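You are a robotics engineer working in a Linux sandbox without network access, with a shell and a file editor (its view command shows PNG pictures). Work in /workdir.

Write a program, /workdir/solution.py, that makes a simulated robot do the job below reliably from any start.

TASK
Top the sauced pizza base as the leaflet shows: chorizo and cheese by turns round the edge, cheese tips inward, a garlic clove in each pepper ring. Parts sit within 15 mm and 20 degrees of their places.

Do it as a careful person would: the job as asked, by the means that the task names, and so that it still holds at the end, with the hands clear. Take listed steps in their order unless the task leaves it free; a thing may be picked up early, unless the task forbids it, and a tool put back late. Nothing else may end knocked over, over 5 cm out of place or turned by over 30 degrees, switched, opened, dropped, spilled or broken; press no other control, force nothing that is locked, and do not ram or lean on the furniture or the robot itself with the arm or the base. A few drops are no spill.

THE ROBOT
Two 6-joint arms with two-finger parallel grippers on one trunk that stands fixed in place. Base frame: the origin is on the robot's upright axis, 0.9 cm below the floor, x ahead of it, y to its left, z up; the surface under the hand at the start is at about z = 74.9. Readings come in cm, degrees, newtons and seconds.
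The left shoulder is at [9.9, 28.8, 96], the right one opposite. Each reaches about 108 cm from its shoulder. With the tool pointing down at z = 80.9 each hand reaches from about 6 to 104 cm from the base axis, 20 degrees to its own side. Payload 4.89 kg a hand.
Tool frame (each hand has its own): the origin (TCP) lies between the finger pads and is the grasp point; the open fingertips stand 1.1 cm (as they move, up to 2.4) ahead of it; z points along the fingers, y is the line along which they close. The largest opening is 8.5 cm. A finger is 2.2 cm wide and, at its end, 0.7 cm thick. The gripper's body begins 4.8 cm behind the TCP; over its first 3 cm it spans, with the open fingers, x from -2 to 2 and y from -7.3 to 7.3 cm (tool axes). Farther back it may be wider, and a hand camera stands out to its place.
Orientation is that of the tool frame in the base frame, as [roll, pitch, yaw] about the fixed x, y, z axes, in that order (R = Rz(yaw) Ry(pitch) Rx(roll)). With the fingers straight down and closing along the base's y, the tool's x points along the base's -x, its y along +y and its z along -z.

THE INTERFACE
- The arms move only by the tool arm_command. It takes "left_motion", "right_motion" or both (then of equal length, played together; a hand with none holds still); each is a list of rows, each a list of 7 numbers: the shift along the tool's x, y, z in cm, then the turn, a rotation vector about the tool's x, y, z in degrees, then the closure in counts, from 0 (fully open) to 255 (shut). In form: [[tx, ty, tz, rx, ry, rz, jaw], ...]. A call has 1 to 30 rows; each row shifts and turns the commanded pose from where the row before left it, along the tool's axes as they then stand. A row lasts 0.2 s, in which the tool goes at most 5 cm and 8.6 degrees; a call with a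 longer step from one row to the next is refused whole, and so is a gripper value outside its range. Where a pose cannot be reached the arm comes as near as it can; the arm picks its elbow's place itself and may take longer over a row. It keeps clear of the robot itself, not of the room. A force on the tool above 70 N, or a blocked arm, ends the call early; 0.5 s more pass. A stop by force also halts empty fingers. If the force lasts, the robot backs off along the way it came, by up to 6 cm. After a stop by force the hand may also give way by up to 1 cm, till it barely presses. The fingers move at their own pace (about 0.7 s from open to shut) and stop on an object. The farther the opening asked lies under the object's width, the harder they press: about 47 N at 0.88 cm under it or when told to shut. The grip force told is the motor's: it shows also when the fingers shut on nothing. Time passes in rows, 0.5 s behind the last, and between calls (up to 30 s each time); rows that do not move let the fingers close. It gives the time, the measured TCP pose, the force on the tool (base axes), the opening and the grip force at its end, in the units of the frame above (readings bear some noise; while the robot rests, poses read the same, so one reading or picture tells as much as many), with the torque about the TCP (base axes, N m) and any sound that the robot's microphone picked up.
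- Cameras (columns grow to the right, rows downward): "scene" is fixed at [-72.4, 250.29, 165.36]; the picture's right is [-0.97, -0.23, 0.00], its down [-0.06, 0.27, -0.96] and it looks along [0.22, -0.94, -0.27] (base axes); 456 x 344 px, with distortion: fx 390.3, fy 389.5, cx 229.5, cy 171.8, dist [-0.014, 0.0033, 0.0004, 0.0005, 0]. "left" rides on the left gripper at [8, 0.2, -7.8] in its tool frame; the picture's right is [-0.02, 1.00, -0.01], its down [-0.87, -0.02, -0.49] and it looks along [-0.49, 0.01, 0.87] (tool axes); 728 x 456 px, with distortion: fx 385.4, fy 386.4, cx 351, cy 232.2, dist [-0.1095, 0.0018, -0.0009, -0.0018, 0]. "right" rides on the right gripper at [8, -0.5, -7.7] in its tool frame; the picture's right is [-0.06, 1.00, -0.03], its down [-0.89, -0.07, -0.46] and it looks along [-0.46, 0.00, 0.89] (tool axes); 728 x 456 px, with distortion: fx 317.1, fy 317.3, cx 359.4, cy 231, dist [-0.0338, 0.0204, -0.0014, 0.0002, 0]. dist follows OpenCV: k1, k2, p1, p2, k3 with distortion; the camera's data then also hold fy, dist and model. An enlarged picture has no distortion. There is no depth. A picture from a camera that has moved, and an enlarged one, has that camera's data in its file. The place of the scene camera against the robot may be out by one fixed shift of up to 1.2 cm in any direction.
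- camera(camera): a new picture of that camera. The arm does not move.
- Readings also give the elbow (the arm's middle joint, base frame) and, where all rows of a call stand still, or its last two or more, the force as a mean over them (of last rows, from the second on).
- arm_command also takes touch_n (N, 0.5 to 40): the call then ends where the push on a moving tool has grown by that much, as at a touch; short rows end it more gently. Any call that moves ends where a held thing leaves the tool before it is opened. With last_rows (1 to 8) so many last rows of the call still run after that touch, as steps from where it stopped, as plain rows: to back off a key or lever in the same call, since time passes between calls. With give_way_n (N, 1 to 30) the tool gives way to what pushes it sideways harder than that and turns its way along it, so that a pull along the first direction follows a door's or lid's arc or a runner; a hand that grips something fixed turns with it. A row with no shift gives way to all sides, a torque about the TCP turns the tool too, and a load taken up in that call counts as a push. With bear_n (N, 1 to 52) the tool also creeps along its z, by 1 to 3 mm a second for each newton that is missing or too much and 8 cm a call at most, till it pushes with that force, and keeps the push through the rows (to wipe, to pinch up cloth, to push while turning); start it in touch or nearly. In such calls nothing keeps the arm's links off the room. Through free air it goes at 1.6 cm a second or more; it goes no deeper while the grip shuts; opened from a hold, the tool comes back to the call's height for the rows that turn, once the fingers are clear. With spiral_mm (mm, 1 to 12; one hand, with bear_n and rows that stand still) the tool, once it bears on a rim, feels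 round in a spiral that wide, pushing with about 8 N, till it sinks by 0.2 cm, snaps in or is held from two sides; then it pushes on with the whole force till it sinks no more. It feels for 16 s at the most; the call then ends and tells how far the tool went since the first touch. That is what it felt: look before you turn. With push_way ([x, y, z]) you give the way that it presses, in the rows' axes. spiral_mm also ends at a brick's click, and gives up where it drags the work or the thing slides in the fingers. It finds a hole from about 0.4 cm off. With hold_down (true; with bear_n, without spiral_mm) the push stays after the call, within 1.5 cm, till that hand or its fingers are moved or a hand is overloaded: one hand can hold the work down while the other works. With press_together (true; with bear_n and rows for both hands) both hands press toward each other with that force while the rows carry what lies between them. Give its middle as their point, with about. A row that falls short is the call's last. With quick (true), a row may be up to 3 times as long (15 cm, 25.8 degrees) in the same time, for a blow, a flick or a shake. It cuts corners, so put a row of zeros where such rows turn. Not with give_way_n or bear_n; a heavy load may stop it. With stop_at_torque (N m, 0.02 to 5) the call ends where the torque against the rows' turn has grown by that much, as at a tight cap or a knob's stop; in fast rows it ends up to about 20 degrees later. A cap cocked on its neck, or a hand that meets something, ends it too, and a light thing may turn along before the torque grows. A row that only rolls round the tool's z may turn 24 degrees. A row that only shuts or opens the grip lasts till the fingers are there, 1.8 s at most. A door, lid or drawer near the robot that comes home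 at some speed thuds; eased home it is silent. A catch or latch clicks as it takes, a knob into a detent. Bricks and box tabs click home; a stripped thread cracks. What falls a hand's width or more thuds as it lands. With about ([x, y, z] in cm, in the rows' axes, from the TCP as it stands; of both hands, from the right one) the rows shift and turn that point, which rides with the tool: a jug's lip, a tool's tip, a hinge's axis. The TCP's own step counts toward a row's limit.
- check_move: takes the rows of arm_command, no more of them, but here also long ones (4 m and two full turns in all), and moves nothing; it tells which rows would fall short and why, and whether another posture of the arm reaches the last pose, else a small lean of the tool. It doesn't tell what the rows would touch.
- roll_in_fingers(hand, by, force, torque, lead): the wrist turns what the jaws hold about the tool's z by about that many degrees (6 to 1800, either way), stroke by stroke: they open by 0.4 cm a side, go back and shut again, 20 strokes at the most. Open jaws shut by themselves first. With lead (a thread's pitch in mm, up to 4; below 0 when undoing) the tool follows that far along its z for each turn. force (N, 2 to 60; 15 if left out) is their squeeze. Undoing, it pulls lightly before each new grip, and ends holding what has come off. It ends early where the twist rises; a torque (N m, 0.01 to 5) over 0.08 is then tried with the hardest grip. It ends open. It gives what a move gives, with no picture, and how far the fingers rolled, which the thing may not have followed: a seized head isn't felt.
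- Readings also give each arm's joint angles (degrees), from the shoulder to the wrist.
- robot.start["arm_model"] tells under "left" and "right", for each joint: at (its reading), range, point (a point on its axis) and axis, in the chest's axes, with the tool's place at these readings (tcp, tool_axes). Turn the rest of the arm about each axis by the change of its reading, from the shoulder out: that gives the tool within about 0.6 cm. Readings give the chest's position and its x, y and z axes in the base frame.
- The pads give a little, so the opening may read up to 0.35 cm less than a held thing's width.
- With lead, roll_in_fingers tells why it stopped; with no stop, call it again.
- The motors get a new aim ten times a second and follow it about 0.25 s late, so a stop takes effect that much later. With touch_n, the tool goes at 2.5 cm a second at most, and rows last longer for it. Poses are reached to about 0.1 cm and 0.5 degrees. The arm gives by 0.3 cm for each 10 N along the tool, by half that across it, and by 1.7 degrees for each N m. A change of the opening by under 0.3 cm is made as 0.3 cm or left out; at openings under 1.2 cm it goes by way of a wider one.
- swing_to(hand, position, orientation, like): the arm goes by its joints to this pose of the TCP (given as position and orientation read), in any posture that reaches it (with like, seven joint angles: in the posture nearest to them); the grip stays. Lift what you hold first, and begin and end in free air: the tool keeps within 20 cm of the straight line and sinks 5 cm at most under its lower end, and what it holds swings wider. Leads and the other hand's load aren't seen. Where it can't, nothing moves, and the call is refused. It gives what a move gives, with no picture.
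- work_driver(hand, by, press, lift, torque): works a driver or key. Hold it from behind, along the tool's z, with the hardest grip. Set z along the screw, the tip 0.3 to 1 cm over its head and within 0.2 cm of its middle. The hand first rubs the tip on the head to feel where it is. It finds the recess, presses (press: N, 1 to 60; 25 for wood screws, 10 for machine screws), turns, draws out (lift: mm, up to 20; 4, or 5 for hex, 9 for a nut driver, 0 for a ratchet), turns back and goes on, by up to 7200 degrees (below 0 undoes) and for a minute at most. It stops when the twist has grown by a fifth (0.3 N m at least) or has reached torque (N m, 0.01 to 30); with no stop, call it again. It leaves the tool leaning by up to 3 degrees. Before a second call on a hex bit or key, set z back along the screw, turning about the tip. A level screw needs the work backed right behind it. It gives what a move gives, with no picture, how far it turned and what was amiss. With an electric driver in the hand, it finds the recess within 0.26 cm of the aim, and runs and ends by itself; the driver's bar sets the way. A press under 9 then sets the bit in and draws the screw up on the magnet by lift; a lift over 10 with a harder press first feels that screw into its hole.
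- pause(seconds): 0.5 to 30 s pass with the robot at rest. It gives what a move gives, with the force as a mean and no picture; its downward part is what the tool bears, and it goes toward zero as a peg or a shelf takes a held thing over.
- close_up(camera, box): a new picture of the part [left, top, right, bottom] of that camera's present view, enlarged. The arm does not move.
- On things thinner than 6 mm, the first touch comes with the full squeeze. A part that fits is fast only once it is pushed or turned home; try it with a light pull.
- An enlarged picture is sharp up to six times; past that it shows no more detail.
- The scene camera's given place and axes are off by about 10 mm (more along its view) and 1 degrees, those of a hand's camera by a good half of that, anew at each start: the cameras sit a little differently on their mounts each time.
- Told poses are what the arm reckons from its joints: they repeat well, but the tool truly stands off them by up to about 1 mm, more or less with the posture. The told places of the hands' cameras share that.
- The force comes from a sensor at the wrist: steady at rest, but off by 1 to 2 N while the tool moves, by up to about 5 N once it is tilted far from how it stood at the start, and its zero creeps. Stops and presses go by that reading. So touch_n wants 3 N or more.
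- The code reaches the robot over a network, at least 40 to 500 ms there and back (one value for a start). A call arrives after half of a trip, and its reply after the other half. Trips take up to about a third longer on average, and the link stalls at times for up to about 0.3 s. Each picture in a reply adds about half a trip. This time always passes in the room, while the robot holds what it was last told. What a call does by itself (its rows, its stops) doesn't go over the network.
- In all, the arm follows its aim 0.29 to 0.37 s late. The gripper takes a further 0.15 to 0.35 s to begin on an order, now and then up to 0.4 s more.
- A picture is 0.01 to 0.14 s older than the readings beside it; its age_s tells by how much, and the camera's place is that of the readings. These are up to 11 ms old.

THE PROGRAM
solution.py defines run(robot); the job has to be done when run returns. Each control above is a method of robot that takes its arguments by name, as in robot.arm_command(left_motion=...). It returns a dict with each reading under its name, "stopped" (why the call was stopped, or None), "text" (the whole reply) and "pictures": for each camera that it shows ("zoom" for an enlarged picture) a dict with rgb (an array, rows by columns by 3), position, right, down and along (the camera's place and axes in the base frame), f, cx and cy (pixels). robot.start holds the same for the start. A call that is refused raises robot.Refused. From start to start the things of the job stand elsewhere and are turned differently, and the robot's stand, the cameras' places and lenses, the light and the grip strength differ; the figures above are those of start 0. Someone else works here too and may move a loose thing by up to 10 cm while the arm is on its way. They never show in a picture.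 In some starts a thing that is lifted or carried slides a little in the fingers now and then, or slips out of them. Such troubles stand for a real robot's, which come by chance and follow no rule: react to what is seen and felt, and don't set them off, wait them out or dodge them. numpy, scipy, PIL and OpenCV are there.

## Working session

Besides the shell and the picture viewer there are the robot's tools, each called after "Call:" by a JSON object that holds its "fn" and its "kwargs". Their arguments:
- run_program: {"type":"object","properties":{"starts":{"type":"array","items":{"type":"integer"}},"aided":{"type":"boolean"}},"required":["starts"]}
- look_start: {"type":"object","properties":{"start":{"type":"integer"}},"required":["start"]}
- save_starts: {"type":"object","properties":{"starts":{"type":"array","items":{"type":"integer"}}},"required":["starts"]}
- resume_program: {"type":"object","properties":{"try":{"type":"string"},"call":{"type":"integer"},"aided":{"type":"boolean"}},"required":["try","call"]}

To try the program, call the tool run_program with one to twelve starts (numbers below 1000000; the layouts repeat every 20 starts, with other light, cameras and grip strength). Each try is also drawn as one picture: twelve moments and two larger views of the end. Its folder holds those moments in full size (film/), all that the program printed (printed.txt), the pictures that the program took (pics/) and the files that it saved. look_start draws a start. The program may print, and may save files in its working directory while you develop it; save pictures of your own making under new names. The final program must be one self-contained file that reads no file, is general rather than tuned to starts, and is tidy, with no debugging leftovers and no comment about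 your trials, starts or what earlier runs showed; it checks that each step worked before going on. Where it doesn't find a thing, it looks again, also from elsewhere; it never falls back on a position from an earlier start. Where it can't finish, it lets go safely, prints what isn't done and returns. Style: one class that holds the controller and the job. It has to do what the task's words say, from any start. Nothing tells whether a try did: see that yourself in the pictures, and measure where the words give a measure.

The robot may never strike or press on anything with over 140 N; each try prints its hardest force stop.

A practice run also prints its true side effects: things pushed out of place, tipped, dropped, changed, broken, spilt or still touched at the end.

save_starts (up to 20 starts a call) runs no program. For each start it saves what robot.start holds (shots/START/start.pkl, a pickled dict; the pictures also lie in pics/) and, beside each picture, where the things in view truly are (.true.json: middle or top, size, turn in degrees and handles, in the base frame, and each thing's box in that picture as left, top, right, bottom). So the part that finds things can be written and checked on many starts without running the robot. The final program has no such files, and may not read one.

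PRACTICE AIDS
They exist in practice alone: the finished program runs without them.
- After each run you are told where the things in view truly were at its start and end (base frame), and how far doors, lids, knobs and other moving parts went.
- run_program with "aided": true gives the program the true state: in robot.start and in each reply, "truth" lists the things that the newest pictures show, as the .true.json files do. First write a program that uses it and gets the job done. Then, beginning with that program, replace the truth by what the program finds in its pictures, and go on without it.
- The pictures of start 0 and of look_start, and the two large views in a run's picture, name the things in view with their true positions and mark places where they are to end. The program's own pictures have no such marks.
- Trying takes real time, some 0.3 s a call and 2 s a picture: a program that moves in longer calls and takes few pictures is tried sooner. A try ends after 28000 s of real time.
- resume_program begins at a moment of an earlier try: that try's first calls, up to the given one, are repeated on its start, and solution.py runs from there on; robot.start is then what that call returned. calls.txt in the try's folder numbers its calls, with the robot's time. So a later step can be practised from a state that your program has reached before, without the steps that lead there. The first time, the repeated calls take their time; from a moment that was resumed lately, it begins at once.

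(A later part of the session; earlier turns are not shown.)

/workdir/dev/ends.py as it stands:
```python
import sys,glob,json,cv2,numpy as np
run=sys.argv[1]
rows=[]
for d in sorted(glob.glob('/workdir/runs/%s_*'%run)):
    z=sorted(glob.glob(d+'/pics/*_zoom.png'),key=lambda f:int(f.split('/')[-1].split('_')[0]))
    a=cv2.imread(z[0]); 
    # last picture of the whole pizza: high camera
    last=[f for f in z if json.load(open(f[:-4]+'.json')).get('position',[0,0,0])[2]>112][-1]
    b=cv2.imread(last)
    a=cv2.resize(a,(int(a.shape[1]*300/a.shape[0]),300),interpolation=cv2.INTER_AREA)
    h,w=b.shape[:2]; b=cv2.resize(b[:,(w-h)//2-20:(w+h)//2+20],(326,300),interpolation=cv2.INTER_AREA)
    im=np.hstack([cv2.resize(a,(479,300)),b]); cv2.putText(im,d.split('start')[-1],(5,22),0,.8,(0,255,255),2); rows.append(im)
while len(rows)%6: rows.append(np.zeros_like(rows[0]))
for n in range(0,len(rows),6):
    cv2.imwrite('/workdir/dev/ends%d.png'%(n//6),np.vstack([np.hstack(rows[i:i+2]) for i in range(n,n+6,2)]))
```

```bash
cd /workdir; cmp solution.py dev/final_037.py && cmp solution.py runs/039_start241/solution.py && echo same; python3 dev/ends.py 039
cat > dev/meas.py <<'E'
import numpy as np
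B={0:(71.4,-4.9,-76,1.025),1:(77.9,-4.6,-113,.994),2:(64.3,-8.8,-103,.987),3:(66.9,-6.1,-95,.986),4:(71,17.6,-104,.97),5:(70.1,.4,-78,1.03),6:(78,-4.2,-98,.997),7:(64.1,-4,-67,.976),8:(70.8,2.4,-130,.97),9:(74.4,-2.9,-88,1.033),10:(76.3,-11.1,-118,1.018),11:(70.4,-8.3,-72,.97),12:(71.9,6.2,-106,1.006),13:(73.9,4.8,-139,.918),14:(72.3,-8.8,-53,.923),15:(77.9,1.3,-115,.994),16:(73.8,9.8,-64,.908),17:(73,3,-76,.9),18:(66.5,3.2,-73,1.022),19:(80.3,3.8,-75,.905)}
# reported end poses: 6x(chorizo x y, cheese x y yaw), 2x(ring x y, garlic x y yaw)
D={
200:"81.7 -2.3 74 -15 -77 61.2 -7.5 68.9 5 104 74.4 5.3 78.9 2.2 44 78.8 -12.6 81.3 -7.8 -16 68.5 -15.2 61.7 -2.1 164 64 2.8 64 -12.1 -136 67 -6 72.6 -9.3 -76 70.4 -.6 70.5 -.6 104",
201:"76.7 5.7 81.9 4.4 67 69.6 -10.8 72 3.4 127 79.2 -14.9 74 -13.9 -113 68.5 -.5 84.1 -12.6 -53 87.4 -8.6 87.9 -3.4 7 86.1 1.6 68.1 -5.8 -173 82 -6.3 73.9 -2.9 158 76.2 -8.7 76.3 -8.7 -112",
202:"67.4 -18.5 73.8 -5.8 17 57.3 -16.2 54.8 -11.5 -163 61.4 1.3 71.7 -15.4 -43 74.3 -11 57 -1.9 137 54.4 -6.4 66.5 1 78 71.4 -1.3 62.1 -18.4 -102 60 -7.7 60.1 -7.7 169 65.3 -4.4 65.3 -4.4 77",
203:"72.8 2.3 58.7 -.4 145 71.4 -15.2 66.2 -15.9 -94 77.2 -6.8 58 -10.3 -155 61.2 -14.5 75.2 -11.7 -35 62.6 3.2 67.8 3.9 85 56.8 -5.2 76 -1.7 26 62.6 -5.7 71.5 -6.3 -4 66.7 -10.3 67.4 -1.7 85",
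204:"68.3 27.3 64.1 24.4 135 78.2 24.7 68.5 8 -104 64 10.4 78 10.7 -44 80.7 15 73.4 27.1 76 61.3 20.1 80.4 20.2 16 73.6 7.8 61.6 14.9 -165 75.2 16.4 75.4 16.2 -14 72.1 21.7 70 13.2 -103",
205:"59.8 -1.6 77.9 7.3 42 80.5 2.6 72.1 -9.8 -78 62.9 8.5 79.9 -2.8 -18 77.4 -7.5 62.3 -6.6 -138 73.4 10.6 67.9 10.5 102 66.7 -9.8 60.1 3.7 162 74.6 1.4 74.7 1.4 13 70.9 -4 70.9 -4 -77",
206:"71.6 -12.5 70.2 2.1 143 84.4 4 86.1 -10.3 -38 67.7 -2.9 68.9 -8.1 -158 74.1 5.5 79.4 5.9 82 82 -13.8 76.6 -14.1 -98 88.3 -5.5 87.3 -.1 22 73.7 -3.6 78.9 .1 83 78.7 .2 73.9 -3.7 175",
207:"54.7 -8.1 70.1 3.9 53 72.2 -10 58.1 -11.8 -127 55.8 2.1 60.3 5.1 113 65.2 6.2 73.8 -5.2 -7 62.9 -14 54.3 -2.7 173 73.5 .1 68 -13.1 -67 68.1 -2.3 65.7 -7.9 -67 62.4 0 68 -2.3 22",
208:"80.3 6 64.5 -5 -128 63 8.9 74.2 -6.8 -69 61.4 -1 76.9 10 51 72.5 12.5 61.1 4.1 171 78.6 -3.9 67.3 11.6 111 69.2 -7.4 80.5 .8 -9 74.1 -.3 74 -.3 -38 73.6 5.8 67.9 -.8 -128",
209:"85.2 -2.4 73.9 7.5 92 68.7 6.2 83.7 -7.7 -28 80.1 -12 74.8 -13.2 -87 63.7 -3.3 65.6 -8.5 -148 79.3 6.5 65.2 1.9 152 69.5 -12.5 83.2 2.7 32 79 -2.7 74.7 -7.5 -85 74.6 -7.5 74.2 1.6 95",
210:"85.5 -5.5 71.5 -20.1 -118 67.4 -16.8 66.1 -11.6 -178 76.1 -.5 71 -2.4 122 85.6 -16 81.1 -1.9 62 67 -6.1 86.6 -10.9 2 76.8 -21.6 81.8 -19.8 -58 72.4 -8.9 72.6 -8.9 153 74.3 -15 80.4 -13.1 -26",
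211:"72.6 1.6 77.1 -.9 48 60.9 -11.3 64 -15.4 -132 63.1 -1.5 61 -6.1 168 80.1 -5.2 80.2 -10.2 -12 78.1 -15 73.6 -17.5 -72 68.5 -18.2 67.5 1.3 109 66.5 -9.5 69.3 -3.9 107 69.3 -4 66.6 -9.5 -161",
212:"64.5 -1 81.9 8.9 15 82 3.6 69.2 -3.3 -105 79.4 13.7 74.7 16 75 61.8 9.2 62.2 3.7 -165 74.6 -3.7 64.9 13.7 134 69.5 16.3 79.2 -.9 -45 76.2 5.3 76.4 5.6 -13 73.3 10.7 70.8 2.4 -102",
213:"80.3 -2.2 72.3 14.1 101 70.9 -4.2 75.9 -4.2 -79 77.1 13.9 81 10.9 43 67.8 12.1 66.9 -1.2 -139 83.5 6.7 82.8 1.7 -19 64.6 3.1 65.3 7.8 161 71.4 8 76.6 2 -49 71 2.2 71 2.4 -139",
214:"81.3 -12.5 66.8 -1.3 127 63.5 -4.9 63 -9.9 -173 73.6 -18 78 -16 -55 64.6 -14.5 68.6 -17.3 -113 71.2 .8 81.6 -7.6 7 79.9 -2.9 76 0 67 69.2 -11.1 74.9 -11.8 -49 74.9 -11.9 75.5 -6.2 36",
215:"68.6 5.7 72.3 9.6 125 87.2 -2.9 88 2.4 5 77 11.8 83.7 -6.9 -55 86.4 7.3 73.8 -7.7 -115 78.9 -9 82.2 10.4 65 69.5 -4.5 68 .5 -175 74 3.2 74.1 3.2 155 79.8 5.3 79.7 5.4 66",
216:"82.3 14.3 68.8 2.4 -123 65.5 5.8 83.1 9.3 -3 66 15.2 79 17.6 57 73.3 .7 69.8 18.2 117 74.5 19.5 77.9 1.8 -62 81.7 4.9 64.8 10.6 176 77.5 11.8 75.8 6.7 -61 75.7 6.5 77.6 12 28",
217:"63.9 .7 79.8 9.2 44 75.7 12 66.7 -3.4 -136 70.5 -6 81.8 .5 -16 79.7 -3.8 75.4 -5.8 -77 82.2 5.2 70.9 11.7 104 66.6 9.6 64.5 5.5 164 69.3 2 69.4 2.1 -165 72.2 6.7 77.1 3.9 14",
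218:"68.8 13.5 73.4 10.7 47 74.3 -4.1 63.2 13 107 56.3 .2 59.5 -4.4 -133 64.1 -7.1 69.4 -6.7 -73 58.7 10.4 56.4 5.6 167 76.7 6.3 76.4 .9 -13 70.9 4.6 62.1 2 -163 65.2 7.5 67.6 -1.1 -72",
219:"89.5 6.2 77.8 12.6 105 71.5 1.4 89.4 1.6 -15 82.8 12.9 86.8 10.5 46 87.4 -2.8 74.1 -2.5 -135 78.1 -5.3 82.7 -4.7 -73 73.7 10.5 71.7 6.3 165 76.6 2.8 84.5 4.9 19 81.6 0 81.6 .1 -74",
221:"69.6 -11 81.9 4.5 68 76.5 5.6 68 -5.9 -173 79.2 -15 74 -13.8 -113 68.2 -.6 71.9 3.3 127 87.5 -8.7 87.9 -3.4 7 86 1.6 83.9 -12.6 -53 81.9 -6.4 74 -2.9 157 76.2 -8.7 79.8 -.5 65",
226:"71.8 -12.3 70.1 1.9 143 84.4 4.1 68.9 -8.1 -158 67.8 -2.9 86.1 -10.3 -38 74.1 5.3 76.7 -14.2 -98 82 -13.8 87.4 -.4 22 88.2 -5.5 79.4 5.7 82 73.7 -3.7 77.6 -8.6 -95 78.6 0 82.4 -4.9 -7",
236:"65.5 5.6 68.7 2.4 -124 82.4 14.1 64.9 10.7 176 73.4 .5 79.1 17.5 56 81.8 4.7 69.7 18.1 116 74.5 19.4 78 2 -63 66.1 15 83.1 9.2 -4 70.4 8.1 75.9 6.3 -64 75.8 6.3 77.6 11.6 27",
241:"76.6 5.6 81.7 4.6 68 69.6 -10.8 87.8 -3.4 7 87.4 -8.6 73.9 -13.9 -113 86.2 1.7 68 -6 -173 79 -14.9 84 -12.6 -51 68.4 -.6 71.9 3.4 127 81.7 -6.4 76.2 -8.5 -112 76.2 -8.6 73.8 -2.8 156"}
RY={200:(-73,-167),201:(-114,68),202:(-15,-105),203:(87,175),204:(165,-103),205:(-80,11),206:(-15,169),207:(-158,114),208:(48,141),209:(-2,-88),210:(64,-26),211:(17,15),212:(-109,70),213:(-139,-53),214:(124,39),215:(-21,-26),216:(-158,-143),217:(6,-66),218:(106,13),219:(-169,-162),221:(-112,68),226:(-8,169),236:(-156,-153),241:(-113,67)}
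w=lambda a,p=360:(a+p/2)%p-p/2
for s,t in D.items():
    x,y,yaw,k=B[s%20]; yaw+=90; v=np.array(t.split(),float).reshape(8,5); dp=[];da=[]
    def near(p,r,angs):
        a=np.radians(yaw+np.array(angs)); d=np.hypot(x+k*r*np.cos(a)-p[0],y+k*r*np.sin(a)-p[1]); return d.min(),yaw+angs[d.argmin()]
    for i,r in enumerate(v):
        R,a1,a2=(10.4,range(0,360,60),range(30,360,60)) if i<6 else (4.67,range(0,360,90),range(0,360,90))
        dp.append(near(r[:2],R,list(a1))[0]); d,a=near(r[2:4],R,list(a2)); dp.append(d); da.append(abs(w(r[4]-a)))
    print(s,'worst %.1f mm, cheese/garlic %d deg, rings %d deg'%(10*max(dp),max(da),max(abs(w(a-yaw,90)) for a in RY[s])))
E
python3 dev/meas.py; head -5 runs/039_start236/calls.txt | cut -c1-200; for d in runs/037_* runs/039_*; do echo $d $(grep -ci "left the\|slip\|thud\|leaves" $d/calls.txt); done | tr '\n' ' '
```

```text
same
200 worst 5.6 mm, cheese/garlic 1 deg, rings 3 deg
201 worst 5.2 mm, cheese/garlic 1 deg, rings 1 deg
202 worst 4.4 mm, cheese/garlic 2 deg, rings 2 deg
203 worst 4.6 mm, cheese/garlic 1 deg, rings 2 deg
204 worst 4.1 mm, cheese/garlic 1 deg, rings 1 deg
205 worst 4.0 mm, cheese/garlic 1 deg, rings 2 deg
206 worst 5.3 mm, cheese/garlic 3 deg, rings 7 deg
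207 worst 3.8 mm, cheese/garlic 1 deg, rings 1 deg
208 worst 4.1 mm, cheese/garlic 2 deg, rings 2 deg
209 worst 4.4 mm, cheese/garlic 3 deg, rings 4 deg
210 worst 5.0 mm, cheese/garlic 2 deg, rings 2 deg
211 worst 5.5 mm, cheese/garlic 1 deg, rings 3 deg
212 worst 7.4 mm, cheese/garlic 4 deg, rings 4 deg
213 worst 5.3 mm, cheese/garlic 2 deg, rings 4 deg
214 worst 4.7 mm, cheese/garlic 4 deg, rings 3 deg
215 worst 4.6 mm, cheese/garlic 1 deg, rings 4 deg
216 worst 7.3 mm, cheese/garlic 3 deg, rings 11 deg
217 worst 5.0 mm, cheese/garlic 1 deg, rings 10 deg
218 worst 4.7 mm, cheese/garlic 1 deg, rings 4 deg
219 worst 5.9 mm, cheese/garlic 4 deg, rings 4 deg
221 worst 4.2 mm, cheese/garlic 2 deg, rings 1 deg
226 worst 5.1 mm, cheese/garlic 3 deg, rings 3 deg
236 worst 6.9 mm, cheese/garlic 1 deg, rings 2 deg
241 worst 4.7 mm, cheese/garlic 2 deg, rings 0 deg
1 2.4 s arm_command
2 5.5 s arm_command
3 7.4 s arm_command
4 7.4 s camera
5 9.8 s arm_command
runs/037_start200 0 runs/037_start201 0 runs/037_start202 0 runs/037_start203 0 runs/037_start204 0 runs/037_start205 0 runs/037_start206 0 runs/037_start207 0 runs/037_start208 0 runs/037_start209 0 runs/037_start210 0 runs/037_start211 0 runs/039_start212 0 runs/039_start213 0 runs/039_start214 0 runs/039_start215 0 runs/039_start216 0 runs/039_start217 0 runs/039_start218 0 runs/039_start219 0 runs/039_start221 0 runs/039_start226 0 runs/039_start236 0 runs/039_start241 0 
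```

View /workdir/dev/ends0.png

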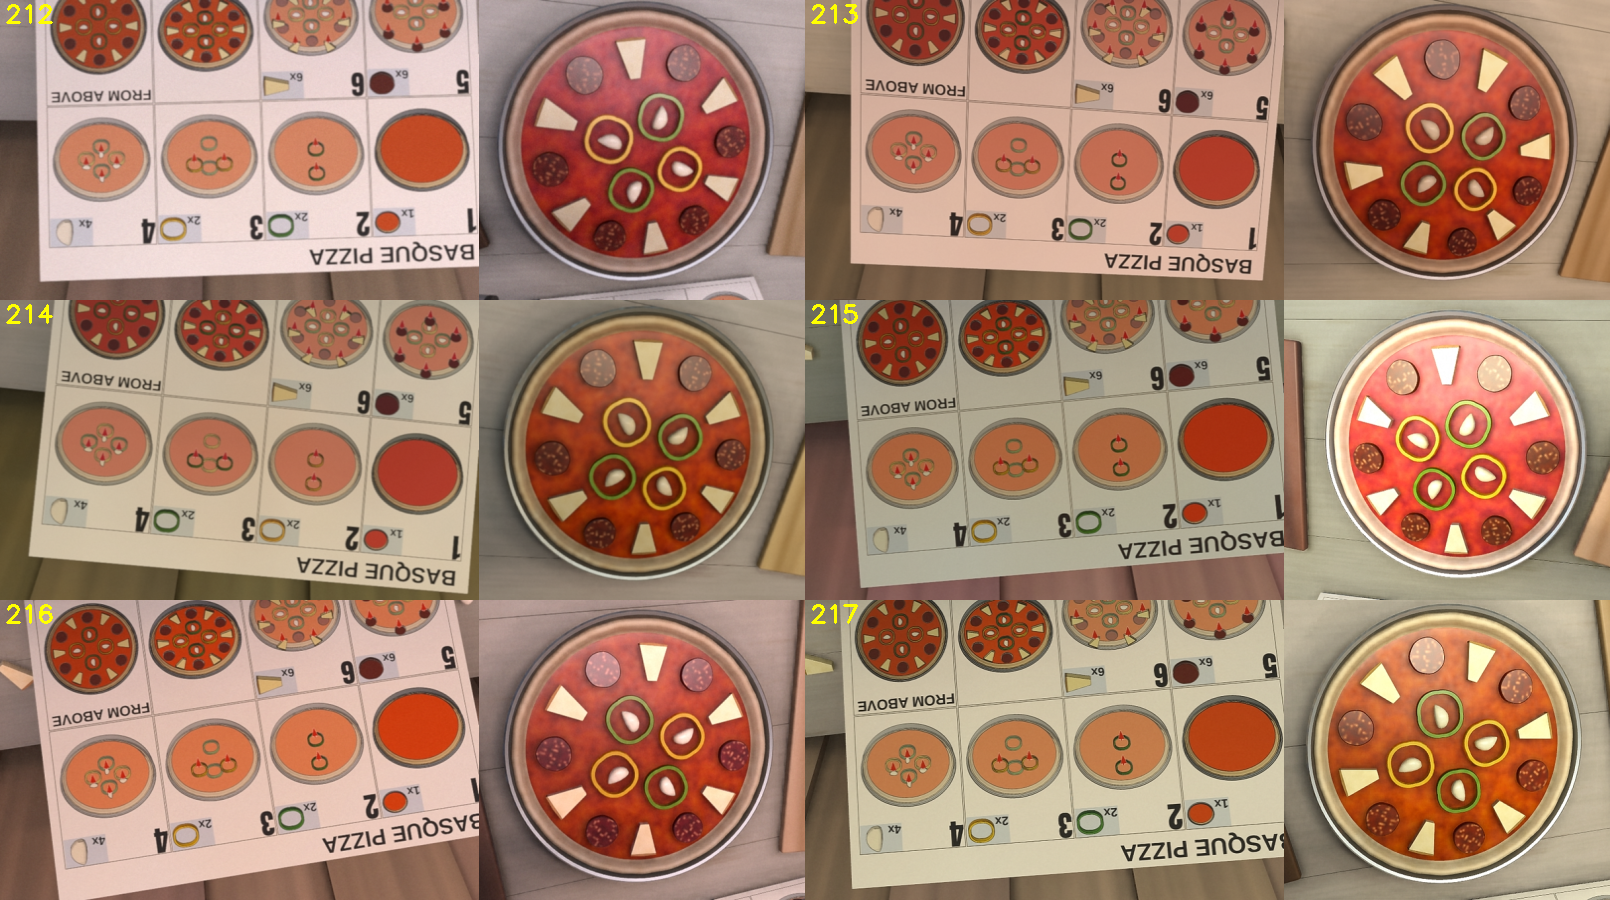

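View /workdir/dev/ends1.png

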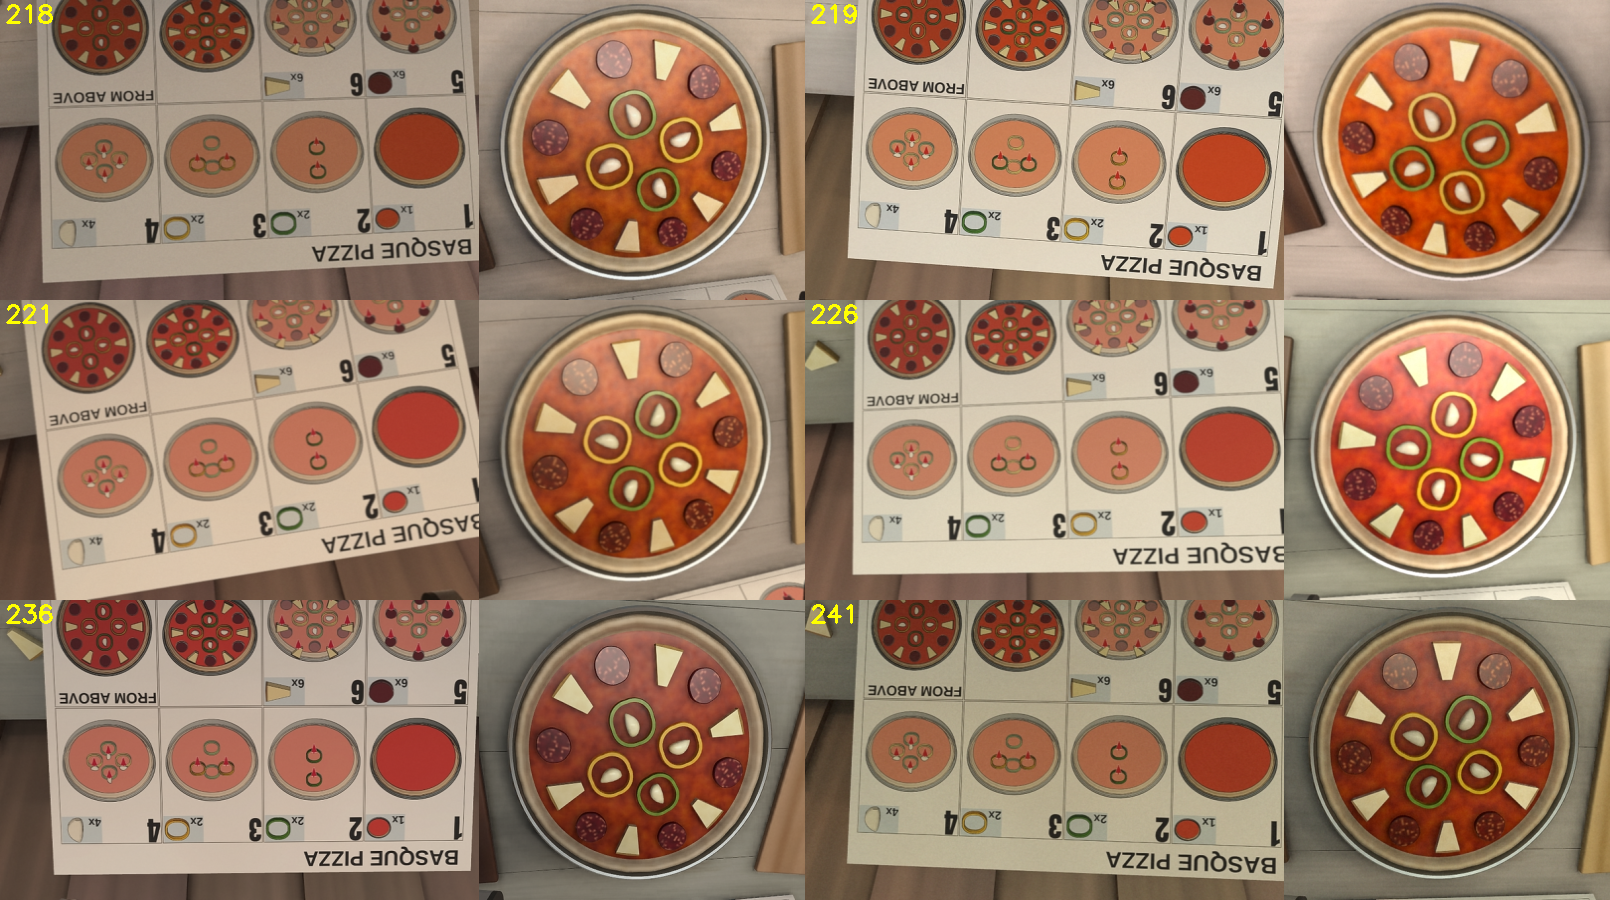

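```bash
cd /workdir; python3 - <<'E'
import glob,re
for d in sorted(glob.glob('runs/037_*')+glob.glob('runs/039_*')):
    L=[l.split() for l in open(d+'/calls.txt')]
    s=''.join({'arm_command':'a','camera':'C','close_up':'Z'}.get(l[3],'?') for l in L)
    first=s.index('Z')
    sw=[(first+m.start()+1,L[first+m.start()][1]) for m in re.finditer(r'(Ca{1,6}){8,}',s[first:])]
    rest=re.sub(r'(Ca{1,6}){8,}','',s[first:])
    print(d[-3:],len(L),'table searches',sw,'deliveries',rest.count('C'),'extra',{' '.join(l[4:]) for l in L if len(l)>4})
E
python3 -m pyflakes solution.py 2>&1 | head; grep -n "^class \|print(" solution.py; grep -n -i "#.*\(trial\|start [0-9]\|run [0-9]\|debug\)" solution.py
```

```text
200 498 table searches [(117, '255.4')] deliveries 20 extra set()
201 516 table searches [] deliveries 20 extra set()
202 489 table searches [] deliveries 20 extra set()
203 506 table searches [(221, '466.9')] deliveries 20 extra set()
204 466 table searches [] deliveries 20 extra set()
205 478 table searches [] deliveries 20 extra set()
206 557 table searches [] deliveries 21 extra set()
207 507 table searches [] deliveries 20 extra set()
208 478 table searches [] deliveries 20 extra set()
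209 477 table searches [] deliveries 20 extra set()
210 504 table searches [(101, '223.9')] deliveries 20 extra set()
211 501 table searches [(139, '289.7')] deliveries 20 extra set()
212 461 table searches [] deliveries 20 extra set()
213 513 table searches [(341, '736.7')] deliveries 20 extra set()
214 456 table searches [] deliveries 20 extra set()
215 517 table searches [] deliveries 20 extra set()
216 507 table searches [] deliveries 20 extra set()
217 457 table searches [] deliveries 20 extra set()
218 508 table searches [(92, '212.9')] deliveries 20 extra set()
219 488 table searches [] deliveries 20 extra set()
221 515 table searches [] deliveries 20 extra set()
226 480 table searches [] deliveries 20 extra set()
236 572 table searches [(101, '214.8')] deliveries 21 extra set()
241 509 table searches [] deliveries 20 extra set()
python3.13: No module named pyflakes
955:class PizzaTopper:
1671:            print("Not done; still to be laid:", ", ".join(missing) or "all toppings")
1673:            print("The pizza is topped as the leaflet shows.")
1681:        print("Stopped:", trouble)
```

```bash
cd /workdir; python3 - <<'E'
import glob,re,cv2,numpy as np
rows=[]
for st,call in ((200,117),(203,221),(210,101),(211,139),(213,341),(218,92),(236,101)):
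    d=glob.glob('runs/03[79]_start%d'%st)[0]
    L=[l.split() for l in open(d+'/calls.txt')]
    s=''.join({'arm_command':'a','camera':'C','close_up':'Z'}.get(l[3],'?') for l in L)
    n=s[:call].count('Z'); print(st,s[call-32:call+2])
    z=sorted(glob.glob(d+'/pics/*_zoom.png'),key=lambda f:int(f.split('/')[-1].split('_')[0]))
    assert len(z)==s.count('Z')
    im=np.hstack([cv2.resize(cv2.imread(f),(256,160),interpolation=cv2.INTER_AREA) for f in z[n-6:n]]); cv2.putText(im,str(st),(5,22),0,.8,(0,255,255),2); rows.append(im)
cv2.imwrite('dev/t.png',np.vstack(rows))
E
```

```text
200 aaaZaaZaZaZaaaZaCaaaZaZaZaaZaZaCaC
203 ZaZaZaZaZaaaaaaCaaaaZaZaZaaZaZaCaC
210 aZaZaZaZaZaZaZaZaaaZaCaaaZaZaZaCaC
211 ZaZaaZaZaZaZaZaZaaaZaCaaaZaZaZaCaC
213 aaaaZaCaaaaZaZaZaZaaaaZaaaaZaZaCaC
218 aaaaaaZaZaZaZaZaZaZaaaZaaaaZaZaCaC
236 aZaZaZaZaZaZaZaZaaaZaCaaaZaZaZaCaC
```

View /workdir/dev/t.png

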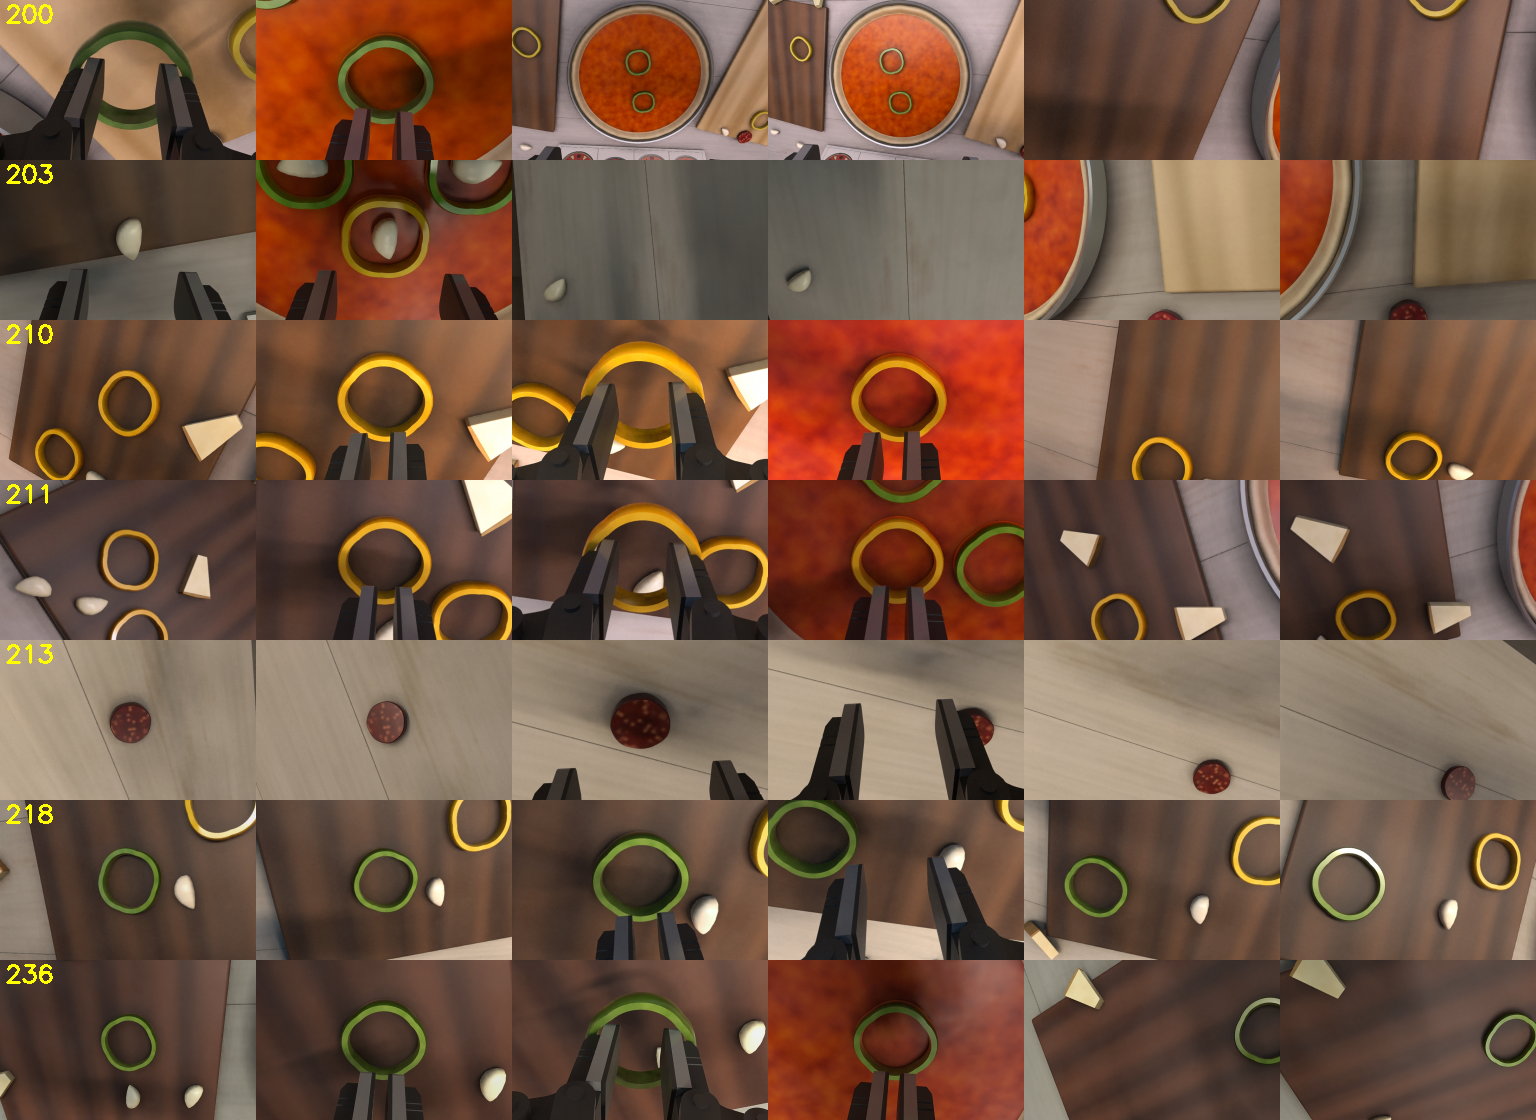

